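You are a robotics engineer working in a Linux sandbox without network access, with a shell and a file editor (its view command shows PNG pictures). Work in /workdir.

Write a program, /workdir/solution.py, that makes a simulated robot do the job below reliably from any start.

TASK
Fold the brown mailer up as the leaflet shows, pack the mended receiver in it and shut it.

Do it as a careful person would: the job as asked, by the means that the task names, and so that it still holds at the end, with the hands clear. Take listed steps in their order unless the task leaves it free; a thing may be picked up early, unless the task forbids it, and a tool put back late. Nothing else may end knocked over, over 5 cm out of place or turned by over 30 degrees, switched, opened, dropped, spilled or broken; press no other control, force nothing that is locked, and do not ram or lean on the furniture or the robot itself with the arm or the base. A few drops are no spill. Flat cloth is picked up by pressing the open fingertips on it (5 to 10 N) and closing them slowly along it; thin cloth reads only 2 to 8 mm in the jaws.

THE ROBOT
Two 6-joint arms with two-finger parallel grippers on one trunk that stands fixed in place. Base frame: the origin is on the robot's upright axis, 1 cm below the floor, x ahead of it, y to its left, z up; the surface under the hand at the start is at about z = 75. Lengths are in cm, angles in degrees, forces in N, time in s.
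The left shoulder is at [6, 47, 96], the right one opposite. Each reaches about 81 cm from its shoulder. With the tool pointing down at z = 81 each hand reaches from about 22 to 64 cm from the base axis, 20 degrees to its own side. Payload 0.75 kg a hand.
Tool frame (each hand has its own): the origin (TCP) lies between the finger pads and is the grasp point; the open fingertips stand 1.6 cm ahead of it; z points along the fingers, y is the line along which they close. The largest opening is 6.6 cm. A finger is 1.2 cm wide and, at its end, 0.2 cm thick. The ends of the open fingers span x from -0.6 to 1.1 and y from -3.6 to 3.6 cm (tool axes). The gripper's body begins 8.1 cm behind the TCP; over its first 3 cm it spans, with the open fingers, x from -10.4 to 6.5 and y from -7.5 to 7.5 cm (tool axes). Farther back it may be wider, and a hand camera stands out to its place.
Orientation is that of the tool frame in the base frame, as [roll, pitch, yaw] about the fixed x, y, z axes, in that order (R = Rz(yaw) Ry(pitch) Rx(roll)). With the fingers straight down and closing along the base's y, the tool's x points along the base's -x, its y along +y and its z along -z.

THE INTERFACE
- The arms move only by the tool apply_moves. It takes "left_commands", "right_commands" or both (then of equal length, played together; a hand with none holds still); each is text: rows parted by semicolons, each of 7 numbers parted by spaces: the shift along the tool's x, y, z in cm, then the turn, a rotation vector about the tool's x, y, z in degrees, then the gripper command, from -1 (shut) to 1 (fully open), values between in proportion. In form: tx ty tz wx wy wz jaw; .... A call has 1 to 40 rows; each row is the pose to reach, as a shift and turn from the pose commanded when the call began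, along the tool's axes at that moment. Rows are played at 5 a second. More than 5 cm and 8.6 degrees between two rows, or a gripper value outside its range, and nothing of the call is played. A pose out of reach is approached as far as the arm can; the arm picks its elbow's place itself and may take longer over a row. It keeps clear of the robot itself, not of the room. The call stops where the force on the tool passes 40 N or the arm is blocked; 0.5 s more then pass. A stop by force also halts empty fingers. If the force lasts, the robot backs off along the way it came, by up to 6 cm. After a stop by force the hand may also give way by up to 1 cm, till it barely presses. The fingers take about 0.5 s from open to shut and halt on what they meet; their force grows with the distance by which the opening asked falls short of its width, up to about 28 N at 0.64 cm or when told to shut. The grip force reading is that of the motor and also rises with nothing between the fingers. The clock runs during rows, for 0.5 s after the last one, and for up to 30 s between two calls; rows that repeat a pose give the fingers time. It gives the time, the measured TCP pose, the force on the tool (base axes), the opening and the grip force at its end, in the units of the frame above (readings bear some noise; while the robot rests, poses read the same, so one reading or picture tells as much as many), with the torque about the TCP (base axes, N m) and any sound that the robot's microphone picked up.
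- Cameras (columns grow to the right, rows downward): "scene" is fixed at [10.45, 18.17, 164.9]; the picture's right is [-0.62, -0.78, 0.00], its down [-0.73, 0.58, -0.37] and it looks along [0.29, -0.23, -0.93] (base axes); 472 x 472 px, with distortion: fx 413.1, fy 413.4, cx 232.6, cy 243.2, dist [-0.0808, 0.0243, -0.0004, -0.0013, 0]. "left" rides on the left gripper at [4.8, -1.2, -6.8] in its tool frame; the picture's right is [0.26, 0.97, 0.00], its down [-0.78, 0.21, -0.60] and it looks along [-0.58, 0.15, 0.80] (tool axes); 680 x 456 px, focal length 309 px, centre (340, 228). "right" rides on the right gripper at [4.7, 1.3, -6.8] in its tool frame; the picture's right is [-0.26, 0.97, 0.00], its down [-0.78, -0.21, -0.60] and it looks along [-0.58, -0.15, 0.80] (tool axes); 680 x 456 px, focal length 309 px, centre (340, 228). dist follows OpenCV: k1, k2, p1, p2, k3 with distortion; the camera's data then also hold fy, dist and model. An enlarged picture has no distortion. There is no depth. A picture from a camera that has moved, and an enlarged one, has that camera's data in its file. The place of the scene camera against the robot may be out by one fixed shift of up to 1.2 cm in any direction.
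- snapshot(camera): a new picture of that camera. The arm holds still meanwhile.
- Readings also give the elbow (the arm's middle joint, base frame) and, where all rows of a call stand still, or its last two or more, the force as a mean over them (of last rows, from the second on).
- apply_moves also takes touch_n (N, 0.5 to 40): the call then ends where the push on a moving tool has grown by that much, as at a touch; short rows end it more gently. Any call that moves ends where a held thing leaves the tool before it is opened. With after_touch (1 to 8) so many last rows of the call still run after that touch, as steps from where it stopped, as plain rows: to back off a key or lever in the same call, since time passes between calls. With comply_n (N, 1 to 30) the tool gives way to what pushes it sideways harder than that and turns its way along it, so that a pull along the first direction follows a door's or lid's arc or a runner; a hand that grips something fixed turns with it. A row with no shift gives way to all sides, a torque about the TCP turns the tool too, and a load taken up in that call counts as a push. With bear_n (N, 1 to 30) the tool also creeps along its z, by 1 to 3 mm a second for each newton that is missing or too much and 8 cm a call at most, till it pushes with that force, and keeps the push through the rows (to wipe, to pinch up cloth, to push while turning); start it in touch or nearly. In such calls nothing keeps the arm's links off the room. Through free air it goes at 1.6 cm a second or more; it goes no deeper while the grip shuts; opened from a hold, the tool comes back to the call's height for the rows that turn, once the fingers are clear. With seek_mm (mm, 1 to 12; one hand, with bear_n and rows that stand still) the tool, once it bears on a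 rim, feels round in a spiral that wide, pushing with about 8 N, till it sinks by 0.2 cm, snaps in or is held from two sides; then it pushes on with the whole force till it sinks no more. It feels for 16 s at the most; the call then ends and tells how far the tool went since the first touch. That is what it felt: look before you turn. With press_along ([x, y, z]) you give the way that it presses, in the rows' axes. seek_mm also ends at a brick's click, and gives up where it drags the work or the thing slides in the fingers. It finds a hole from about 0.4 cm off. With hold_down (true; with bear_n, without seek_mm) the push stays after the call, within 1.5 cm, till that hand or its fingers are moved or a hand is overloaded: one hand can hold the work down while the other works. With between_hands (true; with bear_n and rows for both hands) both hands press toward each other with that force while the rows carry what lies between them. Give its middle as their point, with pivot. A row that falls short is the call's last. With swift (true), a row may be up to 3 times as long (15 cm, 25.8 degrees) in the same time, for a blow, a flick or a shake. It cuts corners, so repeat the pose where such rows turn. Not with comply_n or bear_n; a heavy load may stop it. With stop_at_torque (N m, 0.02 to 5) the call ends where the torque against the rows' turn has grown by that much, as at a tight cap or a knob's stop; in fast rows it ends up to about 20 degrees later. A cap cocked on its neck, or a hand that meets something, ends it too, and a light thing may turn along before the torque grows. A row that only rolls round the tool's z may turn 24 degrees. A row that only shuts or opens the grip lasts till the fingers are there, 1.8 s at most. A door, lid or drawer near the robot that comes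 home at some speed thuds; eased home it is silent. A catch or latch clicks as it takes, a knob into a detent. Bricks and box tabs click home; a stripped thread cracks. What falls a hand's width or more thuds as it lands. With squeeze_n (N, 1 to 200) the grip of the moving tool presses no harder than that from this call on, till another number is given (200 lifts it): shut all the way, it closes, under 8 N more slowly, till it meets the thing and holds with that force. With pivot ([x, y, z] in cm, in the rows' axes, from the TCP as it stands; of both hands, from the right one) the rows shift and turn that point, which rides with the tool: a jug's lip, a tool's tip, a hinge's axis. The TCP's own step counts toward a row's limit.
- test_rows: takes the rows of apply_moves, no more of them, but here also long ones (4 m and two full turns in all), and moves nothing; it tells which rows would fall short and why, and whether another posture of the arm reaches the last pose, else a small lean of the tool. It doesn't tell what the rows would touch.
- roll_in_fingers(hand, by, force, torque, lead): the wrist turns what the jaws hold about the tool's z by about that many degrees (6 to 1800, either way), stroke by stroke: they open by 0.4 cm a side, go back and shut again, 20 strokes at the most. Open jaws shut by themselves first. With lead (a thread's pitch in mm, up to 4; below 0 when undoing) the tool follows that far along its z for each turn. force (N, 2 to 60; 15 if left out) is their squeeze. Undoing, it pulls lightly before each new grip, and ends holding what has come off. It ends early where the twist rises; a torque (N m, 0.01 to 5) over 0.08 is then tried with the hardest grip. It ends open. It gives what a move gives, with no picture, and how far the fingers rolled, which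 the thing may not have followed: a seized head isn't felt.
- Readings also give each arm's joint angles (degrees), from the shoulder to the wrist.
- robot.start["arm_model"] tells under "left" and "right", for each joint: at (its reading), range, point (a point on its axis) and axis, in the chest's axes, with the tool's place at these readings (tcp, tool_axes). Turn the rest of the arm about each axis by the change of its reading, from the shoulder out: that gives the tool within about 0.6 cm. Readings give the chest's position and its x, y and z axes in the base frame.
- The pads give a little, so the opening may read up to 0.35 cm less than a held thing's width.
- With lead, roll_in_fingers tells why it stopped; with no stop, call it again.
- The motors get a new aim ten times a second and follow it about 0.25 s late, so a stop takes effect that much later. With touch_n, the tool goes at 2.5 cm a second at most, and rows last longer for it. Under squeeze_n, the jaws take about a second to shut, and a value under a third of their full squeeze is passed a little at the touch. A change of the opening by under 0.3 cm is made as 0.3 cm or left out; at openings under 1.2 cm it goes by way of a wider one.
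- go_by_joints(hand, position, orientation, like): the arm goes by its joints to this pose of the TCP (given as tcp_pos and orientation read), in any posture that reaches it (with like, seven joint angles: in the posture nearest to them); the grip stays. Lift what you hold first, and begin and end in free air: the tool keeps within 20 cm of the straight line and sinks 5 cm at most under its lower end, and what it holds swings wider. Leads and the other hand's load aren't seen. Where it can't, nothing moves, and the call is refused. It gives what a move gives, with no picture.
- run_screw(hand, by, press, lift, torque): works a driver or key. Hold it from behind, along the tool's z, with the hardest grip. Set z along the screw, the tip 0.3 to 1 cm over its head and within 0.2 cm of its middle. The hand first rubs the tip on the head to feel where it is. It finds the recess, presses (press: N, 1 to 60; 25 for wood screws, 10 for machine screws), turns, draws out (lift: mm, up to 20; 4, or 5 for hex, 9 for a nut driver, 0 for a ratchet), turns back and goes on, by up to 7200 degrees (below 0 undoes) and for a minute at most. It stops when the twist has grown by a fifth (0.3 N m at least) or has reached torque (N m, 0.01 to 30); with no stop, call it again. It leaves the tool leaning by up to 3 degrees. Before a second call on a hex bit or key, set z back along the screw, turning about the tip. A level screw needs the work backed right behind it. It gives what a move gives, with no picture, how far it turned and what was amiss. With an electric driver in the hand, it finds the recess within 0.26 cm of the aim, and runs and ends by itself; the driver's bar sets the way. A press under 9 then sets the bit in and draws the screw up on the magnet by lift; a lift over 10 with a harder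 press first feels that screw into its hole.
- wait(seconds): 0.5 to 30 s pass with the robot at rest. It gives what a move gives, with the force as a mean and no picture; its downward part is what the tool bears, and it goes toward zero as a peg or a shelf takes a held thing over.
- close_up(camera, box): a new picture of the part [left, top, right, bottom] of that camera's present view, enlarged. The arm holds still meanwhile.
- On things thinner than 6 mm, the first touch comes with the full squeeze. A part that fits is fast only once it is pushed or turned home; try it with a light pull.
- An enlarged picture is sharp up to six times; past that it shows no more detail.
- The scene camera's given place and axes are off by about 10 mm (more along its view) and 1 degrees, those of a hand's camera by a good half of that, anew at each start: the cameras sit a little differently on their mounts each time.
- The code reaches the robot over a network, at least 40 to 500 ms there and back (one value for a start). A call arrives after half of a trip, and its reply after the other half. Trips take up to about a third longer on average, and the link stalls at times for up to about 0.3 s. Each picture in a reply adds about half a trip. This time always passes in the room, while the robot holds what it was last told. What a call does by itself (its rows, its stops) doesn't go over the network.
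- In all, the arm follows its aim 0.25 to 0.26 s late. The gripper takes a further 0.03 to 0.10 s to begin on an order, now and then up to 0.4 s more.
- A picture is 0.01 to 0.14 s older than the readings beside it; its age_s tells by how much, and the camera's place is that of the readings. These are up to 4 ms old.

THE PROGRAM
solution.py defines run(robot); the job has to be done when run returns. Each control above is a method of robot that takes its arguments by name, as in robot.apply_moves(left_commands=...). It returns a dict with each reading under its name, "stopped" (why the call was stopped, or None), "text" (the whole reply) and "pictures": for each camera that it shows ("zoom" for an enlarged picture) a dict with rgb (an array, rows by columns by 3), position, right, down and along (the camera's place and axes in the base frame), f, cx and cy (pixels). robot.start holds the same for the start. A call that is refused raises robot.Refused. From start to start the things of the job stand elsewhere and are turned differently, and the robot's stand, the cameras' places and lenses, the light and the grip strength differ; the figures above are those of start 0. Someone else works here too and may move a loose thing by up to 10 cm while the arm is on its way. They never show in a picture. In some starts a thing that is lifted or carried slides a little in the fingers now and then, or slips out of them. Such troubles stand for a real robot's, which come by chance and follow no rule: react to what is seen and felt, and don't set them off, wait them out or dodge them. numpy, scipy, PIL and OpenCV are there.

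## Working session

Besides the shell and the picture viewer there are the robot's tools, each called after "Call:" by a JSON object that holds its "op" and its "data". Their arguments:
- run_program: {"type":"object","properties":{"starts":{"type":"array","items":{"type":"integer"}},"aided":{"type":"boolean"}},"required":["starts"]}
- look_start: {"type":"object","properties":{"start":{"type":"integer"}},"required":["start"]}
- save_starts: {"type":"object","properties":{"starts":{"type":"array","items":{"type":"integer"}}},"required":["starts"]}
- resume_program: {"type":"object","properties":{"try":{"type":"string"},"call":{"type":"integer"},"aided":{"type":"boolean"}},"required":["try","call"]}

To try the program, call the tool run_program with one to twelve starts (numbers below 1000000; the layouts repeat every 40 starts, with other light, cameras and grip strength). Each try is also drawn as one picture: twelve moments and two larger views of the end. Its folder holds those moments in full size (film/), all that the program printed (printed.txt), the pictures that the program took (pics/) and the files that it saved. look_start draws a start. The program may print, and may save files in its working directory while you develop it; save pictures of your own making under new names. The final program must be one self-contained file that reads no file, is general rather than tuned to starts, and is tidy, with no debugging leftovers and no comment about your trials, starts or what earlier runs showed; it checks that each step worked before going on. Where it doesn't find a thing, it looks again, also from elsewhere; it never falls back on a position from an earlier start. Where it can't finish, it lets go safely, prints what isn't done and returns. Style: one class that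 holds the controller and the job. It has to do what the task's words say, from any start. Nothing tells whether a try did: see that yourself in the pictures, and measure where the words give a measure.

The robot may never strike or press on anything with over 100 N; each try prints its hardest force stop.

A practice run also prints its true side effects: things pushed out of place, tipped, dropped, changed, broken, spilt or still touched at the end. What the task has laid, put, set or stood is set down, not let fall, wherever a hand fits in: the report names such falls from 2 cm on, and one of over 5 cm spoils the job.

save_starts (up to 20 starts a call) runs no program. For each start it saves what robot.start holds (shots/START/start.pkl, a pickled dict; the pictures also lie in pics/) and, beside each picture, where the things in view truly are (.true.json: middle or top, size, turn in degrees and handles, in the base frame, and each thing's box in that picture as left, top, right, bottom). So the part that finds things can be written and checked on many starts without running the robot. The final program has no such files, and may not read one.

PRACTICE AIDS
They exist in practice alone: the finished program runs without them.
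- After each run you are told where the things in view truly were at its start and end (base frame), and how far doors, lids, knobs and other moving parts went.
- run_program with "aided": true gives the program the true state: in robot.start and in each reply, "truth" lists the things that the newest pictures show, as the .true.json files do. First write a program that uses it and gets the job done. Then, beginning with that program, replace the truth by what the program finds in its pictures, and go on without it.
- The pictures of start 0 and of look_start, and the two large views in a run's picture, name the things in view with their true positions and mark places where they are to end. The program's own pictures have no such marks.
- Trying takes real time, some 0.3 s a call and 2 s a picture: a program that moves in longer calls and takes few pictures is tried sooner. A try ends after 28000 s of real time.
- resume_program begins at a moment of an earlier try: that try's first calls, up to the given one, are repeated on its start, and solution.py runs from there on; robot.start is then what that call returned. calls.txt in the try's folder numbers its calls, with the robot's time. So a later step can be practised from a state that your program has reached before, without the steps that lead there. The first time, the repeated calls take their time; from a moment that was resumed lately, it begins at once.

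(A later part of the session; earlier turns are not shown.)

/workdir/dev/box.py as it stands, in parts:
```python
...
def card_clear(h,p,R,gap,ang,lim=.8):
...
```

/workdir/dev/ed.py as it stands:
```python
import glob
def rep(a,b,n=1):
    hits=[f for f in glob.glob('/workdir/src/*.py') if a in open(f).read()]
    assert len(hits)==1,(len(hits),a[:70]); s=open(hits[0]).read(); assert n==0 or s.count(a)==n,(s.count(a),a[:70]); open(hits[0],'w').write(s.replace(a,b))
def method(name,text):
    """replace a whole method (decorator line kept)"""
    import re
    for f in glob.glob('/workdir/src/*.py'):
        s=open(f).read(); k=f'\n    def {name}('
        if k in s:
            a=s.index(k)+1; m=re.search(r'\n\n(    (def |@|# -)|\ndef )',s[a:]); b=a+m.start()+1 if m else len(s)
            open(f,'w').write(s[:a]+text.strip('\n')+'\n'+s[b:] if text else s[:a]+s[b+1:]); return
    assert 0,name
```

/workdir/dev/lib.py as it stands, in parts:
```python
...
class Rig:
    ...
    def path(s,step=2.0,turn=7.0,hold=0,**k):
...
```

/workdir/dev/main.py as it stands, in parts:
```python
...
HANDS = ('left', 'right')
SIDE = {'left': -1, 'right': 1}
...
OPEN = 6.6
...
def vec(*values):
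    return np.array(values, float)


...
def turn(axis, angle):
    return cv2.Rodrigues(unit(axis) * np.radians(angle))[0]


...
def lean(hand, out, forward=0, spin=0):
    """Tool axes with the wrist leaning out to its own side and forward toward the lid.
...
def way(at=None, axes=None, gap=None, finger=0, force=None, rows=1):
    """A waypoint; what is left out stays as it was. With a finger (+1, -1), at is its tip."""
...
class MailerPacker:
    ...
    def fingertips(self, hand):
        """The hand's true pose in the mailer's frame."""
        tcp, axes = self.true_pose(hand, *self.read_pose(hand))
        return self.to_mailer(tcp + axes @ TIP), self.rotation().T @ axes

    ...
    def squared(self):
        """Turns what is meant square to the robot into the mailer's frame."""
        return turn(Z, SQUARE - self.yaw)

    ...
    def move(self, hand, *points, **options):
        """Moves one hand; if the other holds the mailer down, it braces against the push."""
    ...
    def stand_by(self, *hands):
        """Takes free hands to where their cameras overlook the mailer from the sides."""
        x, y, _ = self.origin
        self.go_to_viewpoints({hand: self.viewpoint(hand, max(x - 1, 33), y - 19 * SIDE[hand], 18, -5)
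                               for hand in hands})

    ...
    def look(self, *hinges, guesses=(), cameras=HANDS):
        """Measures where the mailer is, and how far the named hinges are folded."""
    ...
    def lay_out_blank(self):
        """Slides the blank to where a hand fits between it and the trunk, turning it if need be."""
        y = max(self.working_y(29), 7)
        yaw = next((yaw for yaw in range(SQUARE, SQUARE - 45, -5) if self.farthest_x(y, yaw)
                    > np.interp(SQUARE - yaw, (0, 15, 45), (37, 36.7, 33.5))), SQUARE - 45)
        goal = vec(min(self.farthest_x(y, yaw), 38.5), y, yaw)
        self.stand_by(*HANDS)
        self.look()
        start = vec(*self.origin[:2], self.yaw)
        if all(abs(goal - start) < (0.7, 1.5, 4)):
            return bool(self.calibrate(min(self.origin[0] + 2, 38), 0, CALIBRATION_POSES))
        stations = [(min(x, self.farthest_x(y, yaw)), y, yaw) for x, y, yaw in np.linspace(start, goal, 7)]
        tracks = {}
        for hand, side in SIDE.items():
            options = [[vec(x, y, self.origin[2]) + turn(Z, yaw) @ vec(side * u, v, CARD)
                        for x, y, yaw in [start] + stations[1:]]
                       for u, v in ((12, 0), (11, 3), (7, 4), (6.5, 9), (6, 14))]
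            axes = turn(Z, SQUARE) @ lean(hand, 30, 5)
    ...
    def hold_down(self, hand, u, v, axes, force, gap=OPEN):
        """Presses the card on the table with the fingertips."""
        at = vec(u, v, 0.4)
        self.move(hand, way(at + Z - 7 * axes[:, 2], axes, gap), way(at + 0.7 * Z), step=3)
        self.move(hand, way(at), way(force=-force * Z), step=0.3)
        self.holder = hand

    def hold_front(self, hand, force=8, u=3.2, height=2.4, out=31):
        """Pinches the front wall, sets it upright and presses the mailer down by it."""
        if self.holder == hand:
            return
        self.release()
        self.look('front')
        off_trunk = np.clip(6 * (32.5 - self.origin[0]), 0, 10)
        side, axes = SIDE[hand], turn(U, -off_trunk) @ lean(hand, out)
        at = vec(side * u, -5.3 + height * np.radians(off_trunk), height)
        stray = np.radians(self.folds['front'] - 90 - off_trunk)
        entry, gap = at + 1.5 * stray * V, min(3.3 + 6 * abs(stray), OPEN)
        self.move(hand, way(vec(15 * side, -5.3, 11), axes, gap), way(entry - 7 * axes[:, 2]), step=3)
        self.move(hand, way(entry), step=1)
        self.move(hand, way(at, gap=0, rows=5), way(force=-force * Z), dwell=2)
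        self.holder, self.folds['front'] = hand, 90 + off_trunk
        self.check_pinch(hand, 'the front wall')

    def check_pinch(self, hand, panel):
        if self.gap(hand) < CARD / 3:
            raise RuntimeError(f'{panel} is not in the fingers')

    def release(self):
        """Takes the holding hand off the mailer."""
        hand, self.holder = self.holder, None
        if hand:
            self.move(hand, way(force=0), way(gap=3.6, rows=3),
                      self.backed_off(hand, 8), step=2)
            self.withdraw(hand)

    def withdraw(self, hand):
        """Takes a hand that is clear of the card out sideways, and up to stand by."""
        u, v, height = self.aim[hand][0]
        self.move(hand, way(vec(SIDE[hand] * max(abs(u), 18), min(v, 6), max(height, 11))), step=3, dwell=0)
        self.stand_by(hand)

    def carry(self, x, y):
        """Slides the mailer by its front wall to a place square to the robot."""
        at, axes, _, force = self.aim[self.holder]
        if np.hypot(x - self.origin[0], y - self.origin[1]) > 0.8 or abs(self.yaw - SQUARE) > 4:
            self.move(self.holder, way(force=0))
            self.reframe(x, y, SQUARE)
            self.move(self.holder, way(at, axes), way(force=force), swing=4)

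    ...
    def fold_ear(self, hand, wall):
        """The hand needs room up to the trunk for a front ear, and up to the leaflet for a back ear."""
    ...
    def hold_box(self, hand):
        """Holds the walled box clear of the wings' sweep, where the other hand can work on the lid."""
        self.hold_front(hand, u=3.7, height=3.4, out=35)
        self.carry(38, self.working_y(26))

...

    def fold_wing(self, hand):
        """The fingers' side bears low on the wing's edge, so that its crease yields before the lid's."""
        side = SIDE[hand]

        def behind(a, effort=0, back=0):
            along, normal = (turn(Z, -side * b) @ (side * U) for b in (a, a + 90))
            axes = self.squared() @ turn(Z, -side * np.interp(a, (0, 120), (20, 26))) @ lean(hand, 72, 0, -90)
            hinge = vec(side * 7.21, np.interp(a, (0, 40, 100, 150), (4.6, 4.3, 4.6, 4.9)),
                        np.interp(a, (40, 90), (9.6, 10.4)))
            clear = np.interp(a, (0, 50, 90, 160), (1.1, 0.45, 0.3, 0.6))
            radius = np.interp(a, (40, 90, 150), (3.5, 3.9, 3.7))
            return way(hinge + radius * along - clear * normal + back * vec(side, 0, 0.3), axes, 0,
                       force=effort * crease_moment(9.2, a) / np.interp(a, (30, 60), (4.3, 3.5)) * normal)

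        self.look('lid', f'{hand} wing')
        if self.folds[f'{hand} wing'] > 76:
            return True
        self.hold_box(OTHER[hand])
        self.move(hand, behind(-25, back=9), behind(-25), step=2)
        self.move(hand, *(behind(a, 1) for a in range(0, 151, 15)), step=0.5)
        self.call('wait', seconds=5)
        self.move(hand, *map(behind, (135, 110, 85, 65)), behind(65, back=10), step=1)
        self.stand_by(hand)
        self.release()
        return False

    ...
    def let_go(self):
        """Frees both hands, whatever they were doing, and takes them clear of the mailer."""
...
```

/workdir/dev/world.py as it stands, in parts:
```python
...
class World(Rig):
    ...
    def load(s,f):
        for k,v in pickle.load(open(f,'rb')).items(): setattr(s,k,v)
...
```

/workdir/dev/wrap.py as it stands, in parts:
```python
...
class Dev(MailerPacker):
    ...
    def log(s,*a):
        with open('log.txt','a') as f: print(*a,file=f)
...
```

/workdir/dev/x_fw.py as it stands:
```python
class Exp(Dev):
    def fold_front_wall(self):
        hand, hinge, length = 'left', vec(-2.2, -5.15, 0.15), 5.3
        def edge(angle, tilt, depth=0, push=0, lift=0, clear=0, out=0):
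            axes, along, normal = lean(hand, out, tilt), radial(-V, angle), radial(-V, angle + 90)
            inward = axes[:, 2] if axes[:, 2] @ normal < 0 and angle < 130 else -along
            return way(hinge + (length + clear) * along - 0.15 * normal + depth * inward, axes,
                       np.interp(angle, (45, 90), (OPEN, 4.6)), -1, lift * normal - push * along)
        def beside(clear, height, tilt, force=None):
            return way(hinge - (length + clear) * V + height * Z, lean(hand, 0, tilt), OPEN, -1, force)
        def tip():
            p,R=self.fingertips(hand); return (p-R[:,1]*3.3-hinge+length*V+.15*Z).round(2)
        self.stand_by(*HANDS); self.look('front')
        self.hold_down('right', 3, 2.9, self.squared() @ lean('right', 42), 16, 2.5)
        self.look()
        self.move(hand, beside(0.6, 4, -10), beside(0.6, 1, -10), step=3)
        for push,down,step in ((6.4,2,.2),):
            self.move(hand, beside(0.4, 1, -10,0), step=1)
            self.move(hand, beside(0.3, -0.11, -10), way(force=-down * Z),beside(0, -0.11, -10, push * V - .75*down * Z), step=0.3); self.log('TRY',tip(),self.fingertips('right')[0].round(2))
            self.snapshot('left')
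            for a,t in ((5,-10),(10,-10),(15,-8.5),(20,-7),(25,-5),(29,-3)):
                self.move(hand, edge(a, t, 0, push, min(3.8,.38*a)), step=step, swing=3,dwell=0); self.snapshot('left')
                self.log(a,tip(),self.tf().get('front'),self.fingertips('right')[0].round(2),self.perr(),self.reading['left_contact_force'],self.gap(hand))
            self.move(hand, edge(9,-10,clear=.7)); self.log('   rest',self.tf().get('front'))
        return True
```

```bash
cd /workdir && for s in 109/33 109/2 109/36 109/0 109/1 109/8 106/33; do V=1 ./lg $s 13 14 | grep "####\|fold_wing\|look.*w=-\?[0-9]/" | sed 's/at\[[^]]*\]//; s/fold_wing//' | tr '\n' ';'; echo; done; python3 - <<'F'
import pickle,glob
for d in sorted(glob.glob('/workdir/runs/109_*'))+['/workdir/runs/106_start0','/workdir/runs/106_start33']:
    o=[]
    for k in (7,9,10):
        s=pickle.load(open(f'{d}/step{k}.pkl','rb')); T=s['T']
        o.append([f"{s['folds'][n]:.0f}/{T['brown mailer '+n]['now']:.0f}" for n in (('right front ear','right back ear') if k==9 else ('left front ear','left back ear'))])
    print(d[-11:],*[' '.join(x)+' |' for x in o])
F
```

```text
#### runs/109_start33; look 328  err[1.6 -.1 -.1 -1] lw=-4/-7 LID=10/? 1s;  333  l[-.1 .2 .3]g0.0 LID=2 lw=153;  335  l[.1 0 .2]g0.0 LID=5; look 341  err[.8 -.1 -.1 -.8] LID=5/? rw=0/0 1s;  346  r[.8 1 .2]g0.0 rw=145;  348  r[-.1 -.1 -0]g0.0 lw=94;
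#### runs/109_start2; look 326  err[.1 -.5 -.3 -.6] lw=-3/-4 LID=5/? 1s;  331  l[-.3 .3 .1]g0.0 LID=0 lw=140;  333  l[-.1 0 .2]g0.0 LID=4; look 339  err[.2 -.4 -.3 -.2] LID=5/? rw=1/1 1s;  344  r[.2 .5 .3]g0.0 rw=152;
#### runs/109_start36; look 359  err[.2 0 -.3 .4] lw=-5/-5 LID=8/? 1s;  364  l[-.2 .3 .2]g0.0 LID=3 lw=150; look 372  err[.1 .1 -.3 .2] LID=5/? rw=0/1 1s;  377  r[.2 .3 .1]g0.0 rw=147;  379  r[-.1 0 0]g0.0 rw=86;
#### runs/109_start0; look 304  err[.3 -.2 -.1 -.2] lw=-2/-4 LID=5/? 1s;  309  l[0 .3 .1]g0.0 LID=0 lw=147;  311  l[.1 -.1 .1]g0.0 LID=5; look 317  err[.3 -.3 -.1 0] LID=4/? rw=2/1 1s;  322  r[.3 .6 .2]g0.0 LID=2 rw=149;
#### runs/109_start1; look 311  err[.4 .3 -.2 .2] lw=-4/-6 LID=5/? 1s;  316  l[-.8 1 .1]g0.0 lw=139; look 324  err[.3 .3 -.2 .2] LID=6/? rw=-0/1 1s;  329  r[.3 .4 .2]g0.0 rw=154;  331  r[0 -.1 .1]g0.0 rw=90;
#### runs/109_start8; look 302  err[.6 -.4 -.3 -1.2] lw=-2/-4 LID=-0/? 1s;  307  l[-.1 .3 .1]g0.0 LID=-5 lw=142;  309  l[.1 .1 .1]g0.0 LID=-2 lw=83; look 315  err[.7 -.4 -.3 -.6] LID=-0/? rw=2/1 1s;  320  r[.3 .6 .2]g0.0 rw=145;
#### runs/106_start33; look 321  err[.8 -.1 -.1 -.2] lw=-6/-6 LID=2/? 1s;  326  l[-.2 .2 0]g0.0 LID=0 lw=146;  328  l[.1 -.1 .2]g0.0 LID=4; look 334  err[.7 -.1 -.1 -.8] LID=2/? rw=0/0 1s;  341  r[1 1.5 .3]g0.0 rw=129;  343  r[-.1 -.2 0]g0.0 lw=97;  354  r[-.1 .1 .3]g0.0 LID=1 rw=145;  356  r[0 -.1 0]g0.0 rw=86;
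/109_start0 84/85 90/88 | 87/85 89/87 | 84/85 90/88 |
/109_start1 84/86 86/86 | 89/87 90/89 | 84/85 86/86 |
/109_start2 86/86 84/85 | 86/85 90/88 | 86/86 84/85 |
109_start21 85/86 86/86 | 88/87 90/87 | 85/86 86/86 |
109_start33 88/89 87/87 | 87/87 88/87 | 88/89 87/87 |
109_start36 86/86 86/85 | 90/88 89/88 | 86/86 86/85 |
/109_start5 97/95 88/87 | 88/88 88/87 | 97/56 88/87 |
/109_start8 84/84 86/86 | 89/89 90/88 | 84/84 86/86 |
/106_start0 86/86 86/86 | 86/86 88/86 | 86/85 86/86 |
106_start33 86/86 86/86 | 86/87 87/86 | 86/86 86/86 |
```

```bash
cd /workdir && V=1 ./lg 109/5 6 9 | grep "lfe\|==" ; V=2 ./lg 109/5 9 9 | tail -8; python3 - <<'F'
import sys; sys.path.insert(0,'/workdir/dev')
from dry import *
for ear in (85,95):
  for b in (0,2,4,6,8):
    R=lean('left',31); print(ear,b,[w for w in box.card_clear('left',vec(-3.2,-5.3,2.4)-b*R[:,2],R,3.5,{'FW':90,'lfe':ear},1.5).split() if 'lfe' in w])
F
```

```text
== 6 folding the left front ear n201 clock490 real430
 look 204 at[39.1 12.3 73 -90.8] err[0 0 0 .2] BW=79/79 lbe=91/87 lfe=-14/-13 LID=6/8 1s
  206 sweep_ear l[-1.2 .2 -.3]g0.0 lfe=32
 look 210 at[40.5 10.9 73 -95.2] err[0 -.2 0 -.2] BW=79/79 lbe=86/87 lfe=30/30 LID=8/8 1s
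  211 sweep_ear l[0 -.1 .1]g0.0 lfe=28
  212 sweep_ear l[-2.3 1.2 -.2]g0.0 lfe=96
  216 carry r[-.2 .4 .5]g0.2 FW=92 lfe=55
 look 218 at[38.2 13 73 -84] err[.4 -.1 0 1] BW=84/79 lbe=90/87 lfe=52/55 LID=3/8 1s
  220 sweep_ear l[-1.8 1.2 -.2]g0.0 lfe=96
  224 carry r[-.3 .3 .6]g0.2 lfe=56
 look 226 at[38.7 12.5 73 -90.4] err[.2 -.1 0 -.4] BW=81/79 lbe=90/87 lfe=54/56 LID=7/8 1s
  228 sweep_ear l[-1.8 1.1 -.2]g0.0 lfe=96
 look 232 at[38.8 11.9 73 -93.2] err[0 -.1 0 -.2] BW=80/79 lbe=88/87 lfe=97/95 LID=7/8 1s
== 7 folding the right front ear n232 clock599 real580
  233 release r[0 -.2 -0]g3.6 FW=87 lfe=56
== 8 folding the right back ear n247 clock644 real626
== 9 folding the right side wall n256 clock675 real666
 !! 274 ['heard: click']
  274 latch_side_wall r[.2 .1 -0]g0.4 rT=92 rI=88
  275 latch_side_wall r[0 0 0]g0.3
  276 travel r[-.1 0 .1]g6.6
  277 release l[.1 -.1 -0]g3.6
  278 withdraw l[0 -.1 -.1]g3.6
  279 travel l[-.1 .1 -0]g6.6
 look 281 at[35 12.3 73 -89.8] err[0 -.2 0 .2] BW=93/? LID=2/? rI=93/87 rO=92/90 rT=83/92 1s
85 0 ['lfe/f+@4.9:0.69']
85 2 ['lfe/f+@2.9:1.17']
85 4 []
85 6 []
85 8 []
95 0 ['lfe/f+@4.7:0.51']
95 2 ['lfe/f+@2.7:1.07']
95 4 []
95 6 []
95 8 []
```

```bash
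cd /workdir && cat > tmp/e.py <<'F'
import sys; sys.path.insert(0,'/workdir/dev')
from ed import *
method('hold_front','''
    def front_pinch(self, hand):
        """Where a hand holds the front wall: higher once the side walls stand, and leaning off the trunk."""
        u, height, out = (3.7, 3.4, 35) if min(self.latch_proofs.values()) >= 3 else (3.2, 2.4, 31)
        self.folds['front'] = np.interp(self.origin[0], (30.8, 32.5), (100, 90))
        tilt = turn(U, 90 - self.folds['front'])
        return tilt @ vec(SIDE[hand] * u, 0, height) - 5.3 * V, tilt @ lean(hand, out)

    def hold_front(self, hand, force=8):
        """Pinches the front wall, sets it upright and presses the mailer down by it."""
        if self.holder == hand:
            return
        self.release()
        self.look('front')
        angle = self.folds['front']
        at, axes = self.front_pinch(hand)
        stray = np.radians(angle - self.folds['front'])
        entry, gap = at + 1.5 * stray * V, min(3.3 + 6 * abs(stray), OPEN)
        self.move(hand, way(vec(15 * SIDE[hand], -5.3, 11), axes, gap), way(entry - 7 * axes[:, 2]), step=3)
        self.move(hand, way(entry), step=1)
        self.move(hand, way(at, gap=0, rows=5), way(force=-force * Z), dwell=2)
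        self.holder = hand
        self.check_pinch(hand, 'the front wall')
''')
rep("""        at, axes, _, force = self.aim[self.holder]
        if np.hypot""","""        force = self.aim[self.holder][3]
        if np.hypot""")
rep("self.move(self.holder, way(at, axes), way(force=force), swing=4)","self.move(self.holder, way(*self.front_pinch(self.holder)), way(force=force), swing=4)")
rep("self.hold_front(hand, u=3.7, height=3.4, out=35)","self.hold_front(hand)")
rep('"""Holds the walled box clear of the wings\' sweep, where the other hand can work on the lid."""','"""Holds the walled box where the other hand can work on the lid."""')
rep("""            self.look()
            if upright:
""","""            ears = {} if top + inner > 80 else {f'{hand} {wall} ear': wall for wall in ('back', 'front')}
            self.look(*ears)
            if not all(self.folds[ear] > 68 or self.fold_ear(hand, wall) for ear, wall in ears.items()):
                return False
            if upright:
""")
rep("""            hinge = vec(side * 7.21, np.interp(a, (0, 40, 100, 150), (4.6, 4.3, 4.6, 4.9)),
""","""            hinge = vec(side * 7.21, np.interp(a, (0, 40, 100, 150), (4.9, 4.6, 4.9, 5.2)) - 0.06 * lid,
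""")
rep("radius = np.interp(a, (40, 90, 150), (3.5, 3.9, 3.7))","radius = np.interp(a, (40, 90, 150), (3.5, 3.7, 3.6)) - 0.6 * slipped_off")
rep("""        if self.folds[f'{hand} wing'] > 76:
            return True
""","""        if self.folds[f'{hand} wing'] > 76:
            return True
        lid, slipped_off = np.clip(self.folds['lid'], -6, 6), 12 < self.folds[f'{hand} wing'] < 58
""")
F
python3 tmp/e.py; cat > dev/x_crack.py <<'F'
from main import *
class Exp(Dev):
    def work(s):
        hand,edge='left',s.front_edge
        for mode in ('steps','old','new','old','new','new'):
          try:
            s.log(mode); s.stand_by(*HANDS); s.look()
            s.hold_down('right', 0.3, 3.7, s.squared() @ lean('right', 42, 10, -138), 16, 0); s.look()
            s.move(hand, edge(0, -10, -4, clear=0.2), edge(0, -10, -1, clear=0.3), step=3)
            if mode=='steps':
                s.move(hand, edge(0, -10, 0.1, clear=0.4), way(force=-2 * Z),step=.3)
                for f in (1.5,3,5,7,10): s.move(hand,edge(0, -10, 0.1, f, -2),step=.3); s.log(f,s.reading['left_contact_force'],s.reading['right_contact_force'],s.fingertips('right')[0])
            elif mode=='old': s.move(hand, edge(0, -10, 0.1, clear=0.4), way(force=-2 * Z), edge(0, -10, 0.1, 10, -2), step=0.3)
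            else: s.move(hand, edge(0, -10, 0.1, clear=0.4), way(force=-1.5 * Z), {**edge(0, -10, 0.1, 3, -1.5),'rows':6},{**edge(0, -10, 0.1, 10, -2),'rows':6}, step=0.3)
            s.move(hand,edge(0,-10,clear=.4),edge(0,-10,-5,clear=.8)); s.withdraw(hand); s.release()
          except RuntimeError: s.let_go()
F
./build dev "resume='109_start36/step3',cls=Exp" dev/x_crack.py
```

```text
(no output)
```

Call:
{"op": "resume_program", "data": {"try": "109_start36", "call": 103, "aided": true}}

```text
start 36: the program ran to its end; ended at 436 s after 84 calls; force stops 0; side effects: none; picture: runs/110_start36/film.png
truly, at the start (base frame, cm): brown mailer middle [33.0, -4.8, 73.6], turned -61.0 degrees; mended receiver middle [31.1, -33.4, 74.6], turned 8.0 degrees; brown mailer inside top [33.4, -4.6, 73.7], turned -61.0 degrees; racing wheel middle [37.0, -45.1, 77.0], turned -3.0 degrees; racing wheel middle [28.6, -44.7, 77.0], turned -3.0 degrees; racing wheel middle [36.7, -51.9, 77.0], turned 177.0 degrees; racing wheel middle [28.3, -51.5, 77.0], turned 177.0 degrees; wheel board middle [32.6, -48.3, 74.0], turned -93.0 degrees; brown mailer right inner wall middle [41.2, -19.6, 73.6], turned to -0.0 degrees (shut 90.0, open 0.0); car battery middle [49.6, -45.0, 74.5], turned -93.0 degrees; brown mailer right front ear middle [31.2, -17.4, 73.6], turned to -0.0 degrees (shut 90.0, open 0.0); brown mailer right wall top middle [39.8, -17.0, 73.6], turned to -0.0 degrees (shut 90.0, open 0.0); brown mailer left outer wall middle [27.7, 4.9, 73.6], turned to -0.0 degrees (shut 90.0, open 0.0); brown mailer right outer wall middle [38.3, -14.4, 73.6], turned to -0.0 degrees (shut 90.0, open 0.0); brown mailer left front ear middle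 [21.4, 0.5, 73.6], turned to -0.0 degrees (shut 90.0, open 0.0); brown mailer left wall top middle [26.3, 7.5, 73.6], turned to -0.0 degrees (shut 90.0, open 0.0)
truly, at the end (base frame, cm): brown mailer middle [35.4, 5.3, 73.6], turned -125.0 degrees; mended receiver middle [55.7, -31.4, 74.6], turned 85.0 degrees; brown mailer inside top [35.7, 5.0, 73.7], turned -125.0 degrees; brown mailer right back ear middle [35.8, -7.5, 73.6], turned to 0.1 degrees (shut 90.0, open 0.0); brown mailer left front ear middle [34.9, 18.0, 73.6], turned to 0.0 degrees (shut 90.0, open 0.0); brown mailer right lid wing middle [42.9, -11.1, 73.6], turned to 0.0 degrees (shut 90.0, open 0.0); brown mailer right inner wall middle [25.8, -8.6, 73.6], turned to 0.0 degrees (shut 90.0, open 0.0); brown mailer right wall top middle [27.4, -6.2, 73.6], turned to 0.4 degrees (shut 90.0, open 0.0); brown mailer right outer wall middle [29.1, -3.8, 73.6], turned to 0.0 degrees (shut 90.0, open 0.0); brown mailer left wall top middle [43.3, 16.8, 73.6], turned to 0.2 degrees (shut 90.0, open 0.0); brown mailer left inner wall middle [45.0, 19.1, 73.6], turned to -0.0 degrees (shut 90.0, open 0.0); brown mailer left outer wall middle [41.6, 14.3, 73.6], turned to 0.0 degrees (shut 90.0, open 0.0); brown mailer back wall middle [41.8, 0.8, 73.6], turned to 0.0 degrees (shut 90.0, open 0.0); brown mailer front wall middle [29.0, 9.7, 73.6], turned to 0.0 degrees (shut 90.0, open 0.0); brown mailer lid middle [48.1, -3.5, 73.6], turned to 0.0 degrees (shut 90.0, open 0.0); brown mailer right front ear middle [23.3, 1.2, 73.6], turned to 0.0 degrees (shut 90.0, open 0.0)
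truly, parts that move: brown mailer right inner wall turns from 90 (shut) to 0 (open) degrees: -0 at the start, -0 to -0 on the way, 0 at the end; brown mailer right front ear turns from 90 (shut) to 0 (open) degrees: -0 at the start, -0 to -0 on the way, 0 at the end; brown mailer right wall top turns from 90 (shut) to 0 (open) degrees: -0 at the start, -0 to 0.4 on the way, 0.4 at the end; brown mailer left outer wall turns from 90 (shut) to 0 (open) degrees: -0 at the start, -0 to 0.1 on the way, 0 at the end; brown mailer right outer wall turns from 90 (shut) to 0 (open) degrees: -0 at the start, -0 to 0.2 on the way, 0 at the end; brown mailer left front ear turns from 90 (shut) to 0 (open) degrees: -0 at the start, -0 to -0 on the way, 0 at the end; brown mailer left wall top turns from 90 (shut) to 0 (open) degrees: -0 at the start, -0 to 0.3 on the way, 0.2 at the end; brown mailer front wall turns from 90 (shut) to 0 (open) degrees: 0 at the start, 0 to 0.3 on the way, 0 at the end
```

```bash
cd /workdir && grep -v "travel\|withdraw\|hold_down\|release\|let_go\|TROUBLE" runs/110*/log.txt | cut -c1-130
```

```text
steps
  look 106 at[  36.5    7.    73.1 -119.7] err[ 0.2  0.1 -0.3 -0.7] 1s
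  look 109 at[  36.5    6.9   73.1 -119.7] err[ 0.2  0.  -0.3 -0.7] 0s
    . 110 work l[ 0. -0. -0.]g6.6
    . 111 work l[ 0.  -0.   0.2]g6.6
    . 112 work l[ 0.1 -0.4  0.2]g6.6
1.5 [-11.8, 13.8, 17.7] [3.9, 2.8, 21.0] [0.04 3.73 0.67]
    . 113 work l[0.1 0.1 0.2]g6.6
3 [-6.9, 5.1, 2.4] [5.7, 0.4, 24.0] [0.06 3.74 0.68]
    . 114 work l[0.1 0.1 0.3]g6.6
5 [-10.5, 7.4, 0.9] [13.3, 3.0, 21.4] [0.06 3.75 0.69]
    . 115 work l[0.2 0.2 0.3]g6.6
7 [-13.0, 8.3, 0.9] [11.5, -1.4, 21.6] [0.17 3.82 0.71]
    . 116 work l[0.1 0.5 0.3]g6.6
10 [-15.4, 9.9, 5.6] [15.7, -1.5, 19.1] [0.34 3.59 0.73]
    . 117 work l[-0.  -0.   0.1]g6.6
old
  look 124 at[  36.4    6.6   73.1 -120.5] err[-0.1  0.1 -0.3  0.5] 1s
  look 127 at[  36.6    6.6   73.1 -120.5] err[ 0.1  0.  -0.3  0.5] 0s
    . 128 work l[ 0. -0.  0.]g6.6
    . 129 work l[ 0.2 -0.   0.2]g6.6
    . 130 work l[ 0.  -0.1  0. ]g6.6
new
  look 137 at[  36.3    6.5   73.1 -120.9] err[ 0.1  0.  -0.3  0.1] 1s
  look 140 at[  36.3    6.5   73.1 -120.9] err[ 0.1  0.  -0.3  0.1] 0s
    . 141 work l[ 0.  0. -0.]g6.6
    . 142 work l[0.1 0.6 0.4]g6.6
    . 143 work l[-0.  -0.1  0. ]g6.6
old
  look 150 at[  36.2    6.3   73.1 -122.5] err[ 0.   0.2 -0.3 -0.5] 1s
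  look 153 at[  36.2    6.1   73.1 -122.5] err[ 0.  -0.1 -0.3 -0.5] 0s
    . 154 work l[0.  0.1 0. ]g6.6
    . 155 work l[0.1 0.1 0.3]g6.6
    . 156 work l[-0.  -0.   0.1]g6.6
new
  look 163 at[  35.7    6.    73.1 -122.5] err[ 0.1  0.1 -0.3 -0.5] 1s
  look 166 at[  35.7    6.    73.1 -122.5] err[ 0.  -0.  -0.3 -0.5] 0s
    . 167 work l[-0.  0.  0.]g6.6
    . 168 work l[0.  0.4 0.3]g6.6
    . 169 work l[ 0. -0.  0.]g6.6
new
  look 176 at[  35.6    5.7   73.1 -123.7] err[ 0.1  0.1 -0.3  0.3] 1s
  look 179 at[  35.6    5.7   73.1 -123.7] err[ 0.1 -0.  -0.3  0.3] 0s
    . 180 work l[-0.1  0.1 -0.1]g6.6
    . 181 work l[0.1 0.4 0.3]g6.6
    . 182 work l[-0.   0.   0.1]g6.6
END n187 clock436 real188
```

```bash
cd /workdir && cat > tmp/e.py <<'F'
import sys; sys.path.insert(0,'/workdir/dev')
from ed import *
rep("""edge(0, -10, 0.1, clear=0.4), way(force=-2 * Z), edge(0, -10, 0.1, 10, -2), step=0.3)""",
"""edge(0, -10, 0.1, clear=0.4), way(force=-1.5 * Z), edge(0, -10, 0.1, 1, -1.5),
                  way(force=vec(0, 3, -1.5), rows=4), way(force=vec(0, 10, -2), rows=6), step=0.3)""")
F
python3 tmp/e.py; ./dryall; ./build dev ""
```

```text
back wall crack_back_wall r body 1.2
back wall hold_down r body 1.2
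back wall hold_front r body 1.5
front wall bend_front_wall l body 1.1
left back ear hold_front r body 1.0
left front ear sweep_ear l body 1.2
left side wall latch_side_wall dummy/rail 0.2
mailer out lay_out_blank r body 0.1
receiver pack_receiver r body 1.1
receiver aside pick_receiver r wheels -0.6
right front ear sweep_ear r body 1.0
right side wall latch_side_wall dummy/rail -0.1
right wing fold_wing r wheels -0.1
```

Call:
{"op": "run_program", "data": {"starts": [5,21,4,6,7,9,10,11,13,14], "aided": true}}

```text
start 5: the program ran to its end; ended at 1074 s after 398 calls; force stops 0; side effects: none; picture: runs/111_start5/film.png
truly, at the start (base frame, cm): brown mailer middle [28.0, 12.3, 73.2], turned -106.0 degrees; mended receiver middle [29.2, -19.1, 74.2], turned -109.0 degrees; brown mailer inside top [28.4, 12.2, 73.3], turned -106.0 degrees; brown mailer left back ear middle [38.2, 20.1, 73.2], turned to 0.0 degrees (shut 90.0, open 0.0); brown mailer left lid wing middle [45.4, 16.9, 73.2], turned to 0.0 degrees (shut 90.0, open 0.0); brown mailer left inner wall middle [32.6, 28.6, 73.2], turned to -0.0 degrees (shut 90.0, open 0.0); brown mailer left wall top middle [31.8, 25.8, 73.2], turned to -0.0 degrees (shut 90.0, open 0.0); leaflet middle [67.2, 21.8, 86.3], turned -86.0 degrees; brown mailer left outer wall middle [31.0, 22.9, 73.2], turned to -0.0 degrees (shut 90.0, open 0.0); racing wheel middle [32.7, -29.3, 76.6], turned 6.0 degrees; brown mailer right back ear middle [32.6, 0.4, 73.2], turned to 0.0 degrees (shut 90.0, open 0.0); brown mailer right inner wall middle [23.4, -3.9, 73.2], turned to -0.0 degrees (shut 90.0, open 0.0); brown mailer right lid wing middle [40.4, -0.7, 73.2], turned to 0.0 degrees (shut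 90.0, open 0.0); racing wheel middle [41.0, -28.4, 76.6], turned 6.0 degrees; brown mailer right wall top middle [24.2, -1.1, 73.2], turned to -0.0 degrees (shut 90.0, open 0.0); brown mailer right outer wall middle [25.0, 1.7, 73.2], turned to -0.0 degrees (shut 90.0, open 0.0)
truly, at the end (base frame, cm): brown mailer right wall top middle [37.0, -1.5, 78.4], turned to 94.2 degrees (shut 90.0, open 0.0); brown mailer left wall top middle [36.8, 14.6, 78.5], turned to 87.7 degrees (shut 90.0, open 0.0); brown mailer right outer wall middle [37.0, -1.8, 75.8], turned to 89.5 degrees (shut 90.0, open 0.0); brown mailer left outer wall middle [36.8, 14.9, 75.8], turned to 89.5 degrees (shut 90.0, open 0.0); brown mailer right lid wing middle [37.0, -0.7, 76.3], turned to 88.8 degrees (shut 90.0, open 0.0); brown mailer left lid wing middle [36.9, 13.8, 76.3], turned to 88.8 degrees (shut 90.0, open 0.0); brown mailer right inner wall middle [37.0, -1.1, 75.9], turned to 85.0 degrees (shut 90.0, open 0.0); brown mailer left inner wall middle [36.8, 14.2, 75.9], turned to 91.5 degrees (shut 90.0, open 0.0); racing wheel middle [41.0, -28.4, 76.6], turned 6.0 degrees; brown mailer lid middle [37.0, 6.6, 78.2], turned to 91.4 degrees (shut 90.0, open 0.0); racing wheel middle [32.7, -29.3, 76.6], turned 6.0 degrees; brown mailer front wall middle [31.7, 6.5, 75.8], turned to 89.2 degrees (shut 90.0, open 0.0); brown mailer tuck flap middle [32.0, 6.5, 75.7], turned to 88.1 degrees (shut 90.0, open 0.0); brown mailer back wall middle [42.0, 6.6, 75.8], turned to 91.3 degrees (shut 90.0, open 0.0); wheel board middle [37.1, -32.3, 73.6], turned -84.0 degrees; racing wheel middle [41.7, -35.2, 76.6], turned -174.0 degrees
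truly, parts that move: brown mailer left back ear turns from 90 (shut) to 0 (open) degrees: 0 at the start, -29.9 to 150.4 on the way, 89.4 at the end; brown mailer left lid wing turns from 90 (shut) to 0 (open) degrees: 0 at the start, -18.1 to 141.3 on the way, 88.8 at the end; brown mailer left inner wall turns from 90 (shut) to 0 (open) degrees: -0 at the start, -0 to 112.7 on the way, 91.5 at the end; brown mailer left wall top turns from 90 (shut) to 0 (open) degrees: -0 at the start, -0 to 98.3 on the way, 87.7 at the end; brown mailer left outer wall turns from 90 (shut) to 0 (open) degrees: -0 at the start, -0 to 90.4 on the way, 89.5 at the end; brown mailer right back ear turns from 90 (shut) to 0 (open) degrees: 0 at the start, -29.9 to 151.3 on the way, 89.4 at the end; brown mailer right inner wall turns from 90 (shut) to 0 (open) degrees: -0 at the start, -0 to 108.5 on the way, 85 at the end; brown mailer right lid wing turns from 90 (shut) to 0 (open) degrees: 0 at the start, 0 to 150.2 on the way, 88.8 at the end
putting the receiver aside: the receiver lay where it could not be gripped
folding the front wall: stopped in row 9 (right hand): the arm was blocked (hand on something outside); the commanded pose is now the measured one
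The receiver is packed and the mailer is shut.

start 21: the program ran to its end; ended at 1008 s after 372 calls; force stops 0; side effects: none; picture: runs/111_start21/film.png
truly, at the start (base frame, cm): brown mailer middle [37.2, 6.4, 74.3], turned -95.0 degrees; mended receiver middle [53.9, -18.9, 75.3], turned -1.0 degrees; brown mailer inside top [37.6, 6.4, 74.4], turned -95.0 degrees; brown mailer left front ear middle [30.4, 17.2, 74.3], turned to -0.0 degrees (shut 90.0, open 0.0); brown mailer left outer wall middle [38.1, 17.4, 74.3], turned to -0.0 degrees (shut 90.0, open 0.0); brown mailer front wall middle [29.4, 7.1, 74.3], turned to 0.0 degrees (shut 90.0, open 0.0); brown mailer left wall top middle [38.4, 20.3, 74.3], turned to -0.0 degrees (shut 90.0, open 0.0); brown mailer left inner wall middle [38.6, 23.2, 74.3], turned to -0.0 degrees (shut 90.0, open 0.0); brown mailer left back ear middle [45.7, 15.9, 74.3], turned to 0.0 degrees (shut 90.0, open 0.0); brown mailer back wall middle [45.0, 5.7, 74.3], turned to -0.0 degrees (shut 90.0, open 0.0); brown mailer right front ear middle [28.7, -3.1, 74.3], turned to -0.0 degrees (shut 90.0, open 0.0); brown mailer right outer wall middle [36.3, -4.6, 74.3], turned to -0.0 degrees (shut 90.0, open 0.0); brown mailer right inner wall middle [35.8, -10.4, 74.3], turned to -0.0 degrees (shut 90.0, open 0.0); brown mailer right wall top middle [36.0, -7.5, 74.3], turned to -0.0 degrees (shut 90.0, open 0.0); brown mailer left lid wing middle [53.4, 14.2, 74.3], turned to 0.0 degrees (shut 90.0, open 0.0); brown mailer right back ear middle [44.0, -4.4, 74.3], turned to 0.0 degrees (shut 90.0, open 0.0)
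truly, at the end (base frame, cm): brown mailer right wall top middle [35.9, -3.9, 79.6], turned to 87.5 degrees (shut 90.0, open 0.0); brown mailer left wall top middle [34.2, 12.0, 79.6], turned to 91.0 degrees (shut 90.0, open 0.0); brown mailer right outer wall middle [35.9, -4.2, 76.9], turned to 89.5 degrees (shut 90.0, open 0.0); brown mailer left outer wall middle [34.2, 12.4, 76.9], turned to 89.5 degrees (shut 90.0, open 0.0); brown mailer right lid wing middle [35.9, -3.1, 77.4], turned to 88.8 degrees (shut 90.0, open 0.0); brown mailer left lid wing middle [34.4, 11.3, 77.4], turned to 88.8 degrees (shut 90.0, open 0.0); brown mailer right inner wall middle [35.8, -3.5, 77.0], turned to 91.8 degrees (shut 90.0, open 0.0); brown mailer left inner wall middle [34.3, 11.7, 77.0], turned to 88.2 degrees (shut 90.0, open 0.0); brown mailer lid middle [35.1, 4.1, 79.3], turned to 91.3 degrees (shut 90.0, open 0.0); brown mailer front wall middle [29.9, 3.5, 76.9], turned to 89.1 degrees (shut 90.0, open 0.0); brown mailer tuck flap middle [30.2, 3.6, 76.8], turned to 88.2 degrees (shut 90.0, open 0.0); brown mailer back wall middle [40.1, 4.6, 76.9], turned to 91.4 degrees (shut 90.0, open 0.0); racing wheel middle [29.7, -37.6, 77.7], turned -4.0 degrees; racing wheel middle [38.1, -38.2, 77.7], turned -4.0 degrees; wheel board middle [33.5, -41.3, 74.7], turned -94.0 degrees; car battery middle [50.7, -38.4, 75.2], turned -94.0 degrees
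truly, parts that move: brown mailer left front ear turns from 90 (shut) to 0 (open) degrees: -0 at the start, -37.7 to 149.7 on the way, 89.4 at the end; brown mailer left outer wall turns from 90 (shut) to 0 (open) degrees: -0 at the start, -0 to 90.1 on the way, 89.5 at the end; brown mailer front wall turns from 90 (shut) to 0 (open) degrees: 0 at the start, 0 to 149.1 on the way, 89.1 at the end; brown mailer left wall top turns from 90 (shut) to 0 (open) degrees: -0 at the start, -0 to 98.3 on the way, 91 at the end; brown mailer left inner wall turns from 90 (shut) to 0 (open) degrees: -0 at the start, -0 to 110 on the way, 88.2 at the end; brown mailer left back ear turns from 90 (shut) to 0 (open) degrees: 0 at the start, -28.5 to 149.7 on the way, 89.4 at the end; brown mailer back wall turns from 90 (shut) to 0 (open) degrees: -0 at the start, -0 to 141.6 on the way, 91.4 at the end; brown mailer right front ear turns from 90 (shut) to 0 (open) degrees: -0 at the start, -37.7 to 153.1 on the way, 89.4 at the end
The receiver is packed and the mailer is shut.

start 4: the program ran to its end; ended at 1082 s after 376 calls; force stops 1, the hardest at 41 N; side effects: none; picture: runs/111_start4/film.png
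truly, at the start (base frame, cm): brown mailer middle [29.5, 3.2, 73.7], turned -70.0 degrees; mended receiver middle [50.2, -10.5, 74.8], turned 65.0 degrees; brown mailer inside top [29.9, 3.4, 73.9], turned -70.0 degrees; brown mailer right inner wall middle [35.2, -12.7, 73.7], turned to -0.0 degrees (shut 90.0, open 0.0); brown mailer right wall top middle [34.2, -9.9, 73.7], turned to -0.0 degrees (shut 90.0, open 0.0); racing wheel middle [39.0, -37.3, 77.2], turned -1.0 degrees; brown mailer right outer wall middle [33.2, -7.1, 73.7], turned to -0.0 degrees (shut 90.0, open 0.0); racing wheel middle [30.6, -37.3, 77.2], turned -1.0 degrees; brown mailer right front ear middle [25.8, -9.0, 73.7], turned to -0.0 degrees (shut 90.0, open 0.0); brown mailer left back ear middle [33.3, 15.4, 73.7], turned to 0.0 degrees (shut 90.0, open 0.0); brown mailer right back ear middle [40.2, -3.8, 73.7], turned to 0.0 degrees (shut 90.0, open 0.0); brown mailer back wall middle [36.9, 5.9, 73.7], turned to -0.0 degrees (shut 90.0, open 0.0); brown mailer left outer wall middle [25.8, 13.6, 73.7], turned to -0.0 degrees (shut 90.0, open 0.0); brown mailer left lid wing middle [41.0, 17.1, 73.7], turned to 0.0 degrees (shut 90.0, open 0.0); brown mailer left wall top middle [24.8, 16.4, 73.7], turned to -0.0 degrees (shut 90.0, open 0.0); brown mailer lid middle [44.1, 8.5, 73.7], turned to -0.0 degrees (shut 90.0, open 0.0)
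truly, at the end (base frame, cm): brown mailer right wall top middle [36.5, -4.1, 79.0], turned to 90.9 degrees (shut 90.0, open 0.0); brown mailer left wall top middle [36.1, 11.9, 79.0], turned to 92.4 degrees (shut 90.0, open 0.0); brown mailer right outer wall middle [36.6, -4.4, 76.4], turned to 89.5 degrees (shut 90.0, open 0.0); brown mailer left outer wall middle [36.1, 12.3, 76.4], turned to 89.5 degrees (shut 90.0, open 0.0); brown mailer right lid wing middle [36.6, -3.3, 76.9], turned to 88.8 degrees (shut 90.0, open 0.0); brown mailer right inner wall middle [36.5, -3.7, 76.5], turned to 88.3 degrees (shut 90.0, open 0.0); brown mailer left lid wing middle [36.2, 11.1, 76.9], turned to 88.8 degrees (shut 90.0, open 0.0); brown mailer left inner wall middle [36.1, 11.5, 76.4], turned to 86.8 degrees (shut 90.0, open 0.0); brown mailer lid middle [36.4, 3.9, 78.8], turned to 91.5 degrees (shut 90.0, open 0.0); brown mailer front wall middle [31.1, 3.7, 76.3], turned to 89.3 degrees (shut 90.0, open 0.0); brown mailer tuck flap middle [31.4, 3.8, 76.3], turned to 88.0 degrees (shut 90.0, open 0.0); brown mailer back wall middle [41.4, 4.1, 76.4], turned to 91.2 degrees (shut 90.0, open 0.0); racing wheel middle [39.0, -37.3, 77.2], turned -1.0 degrees; racing wheel middle [30.6, -37.3, 77.2], turned -1.0 degrees; wheel board middle [34.6, -40.7, 74.2], turned -91.0 degrees; car battery middle [51.6, -36.7, 74.7], turned -91.0 degrees
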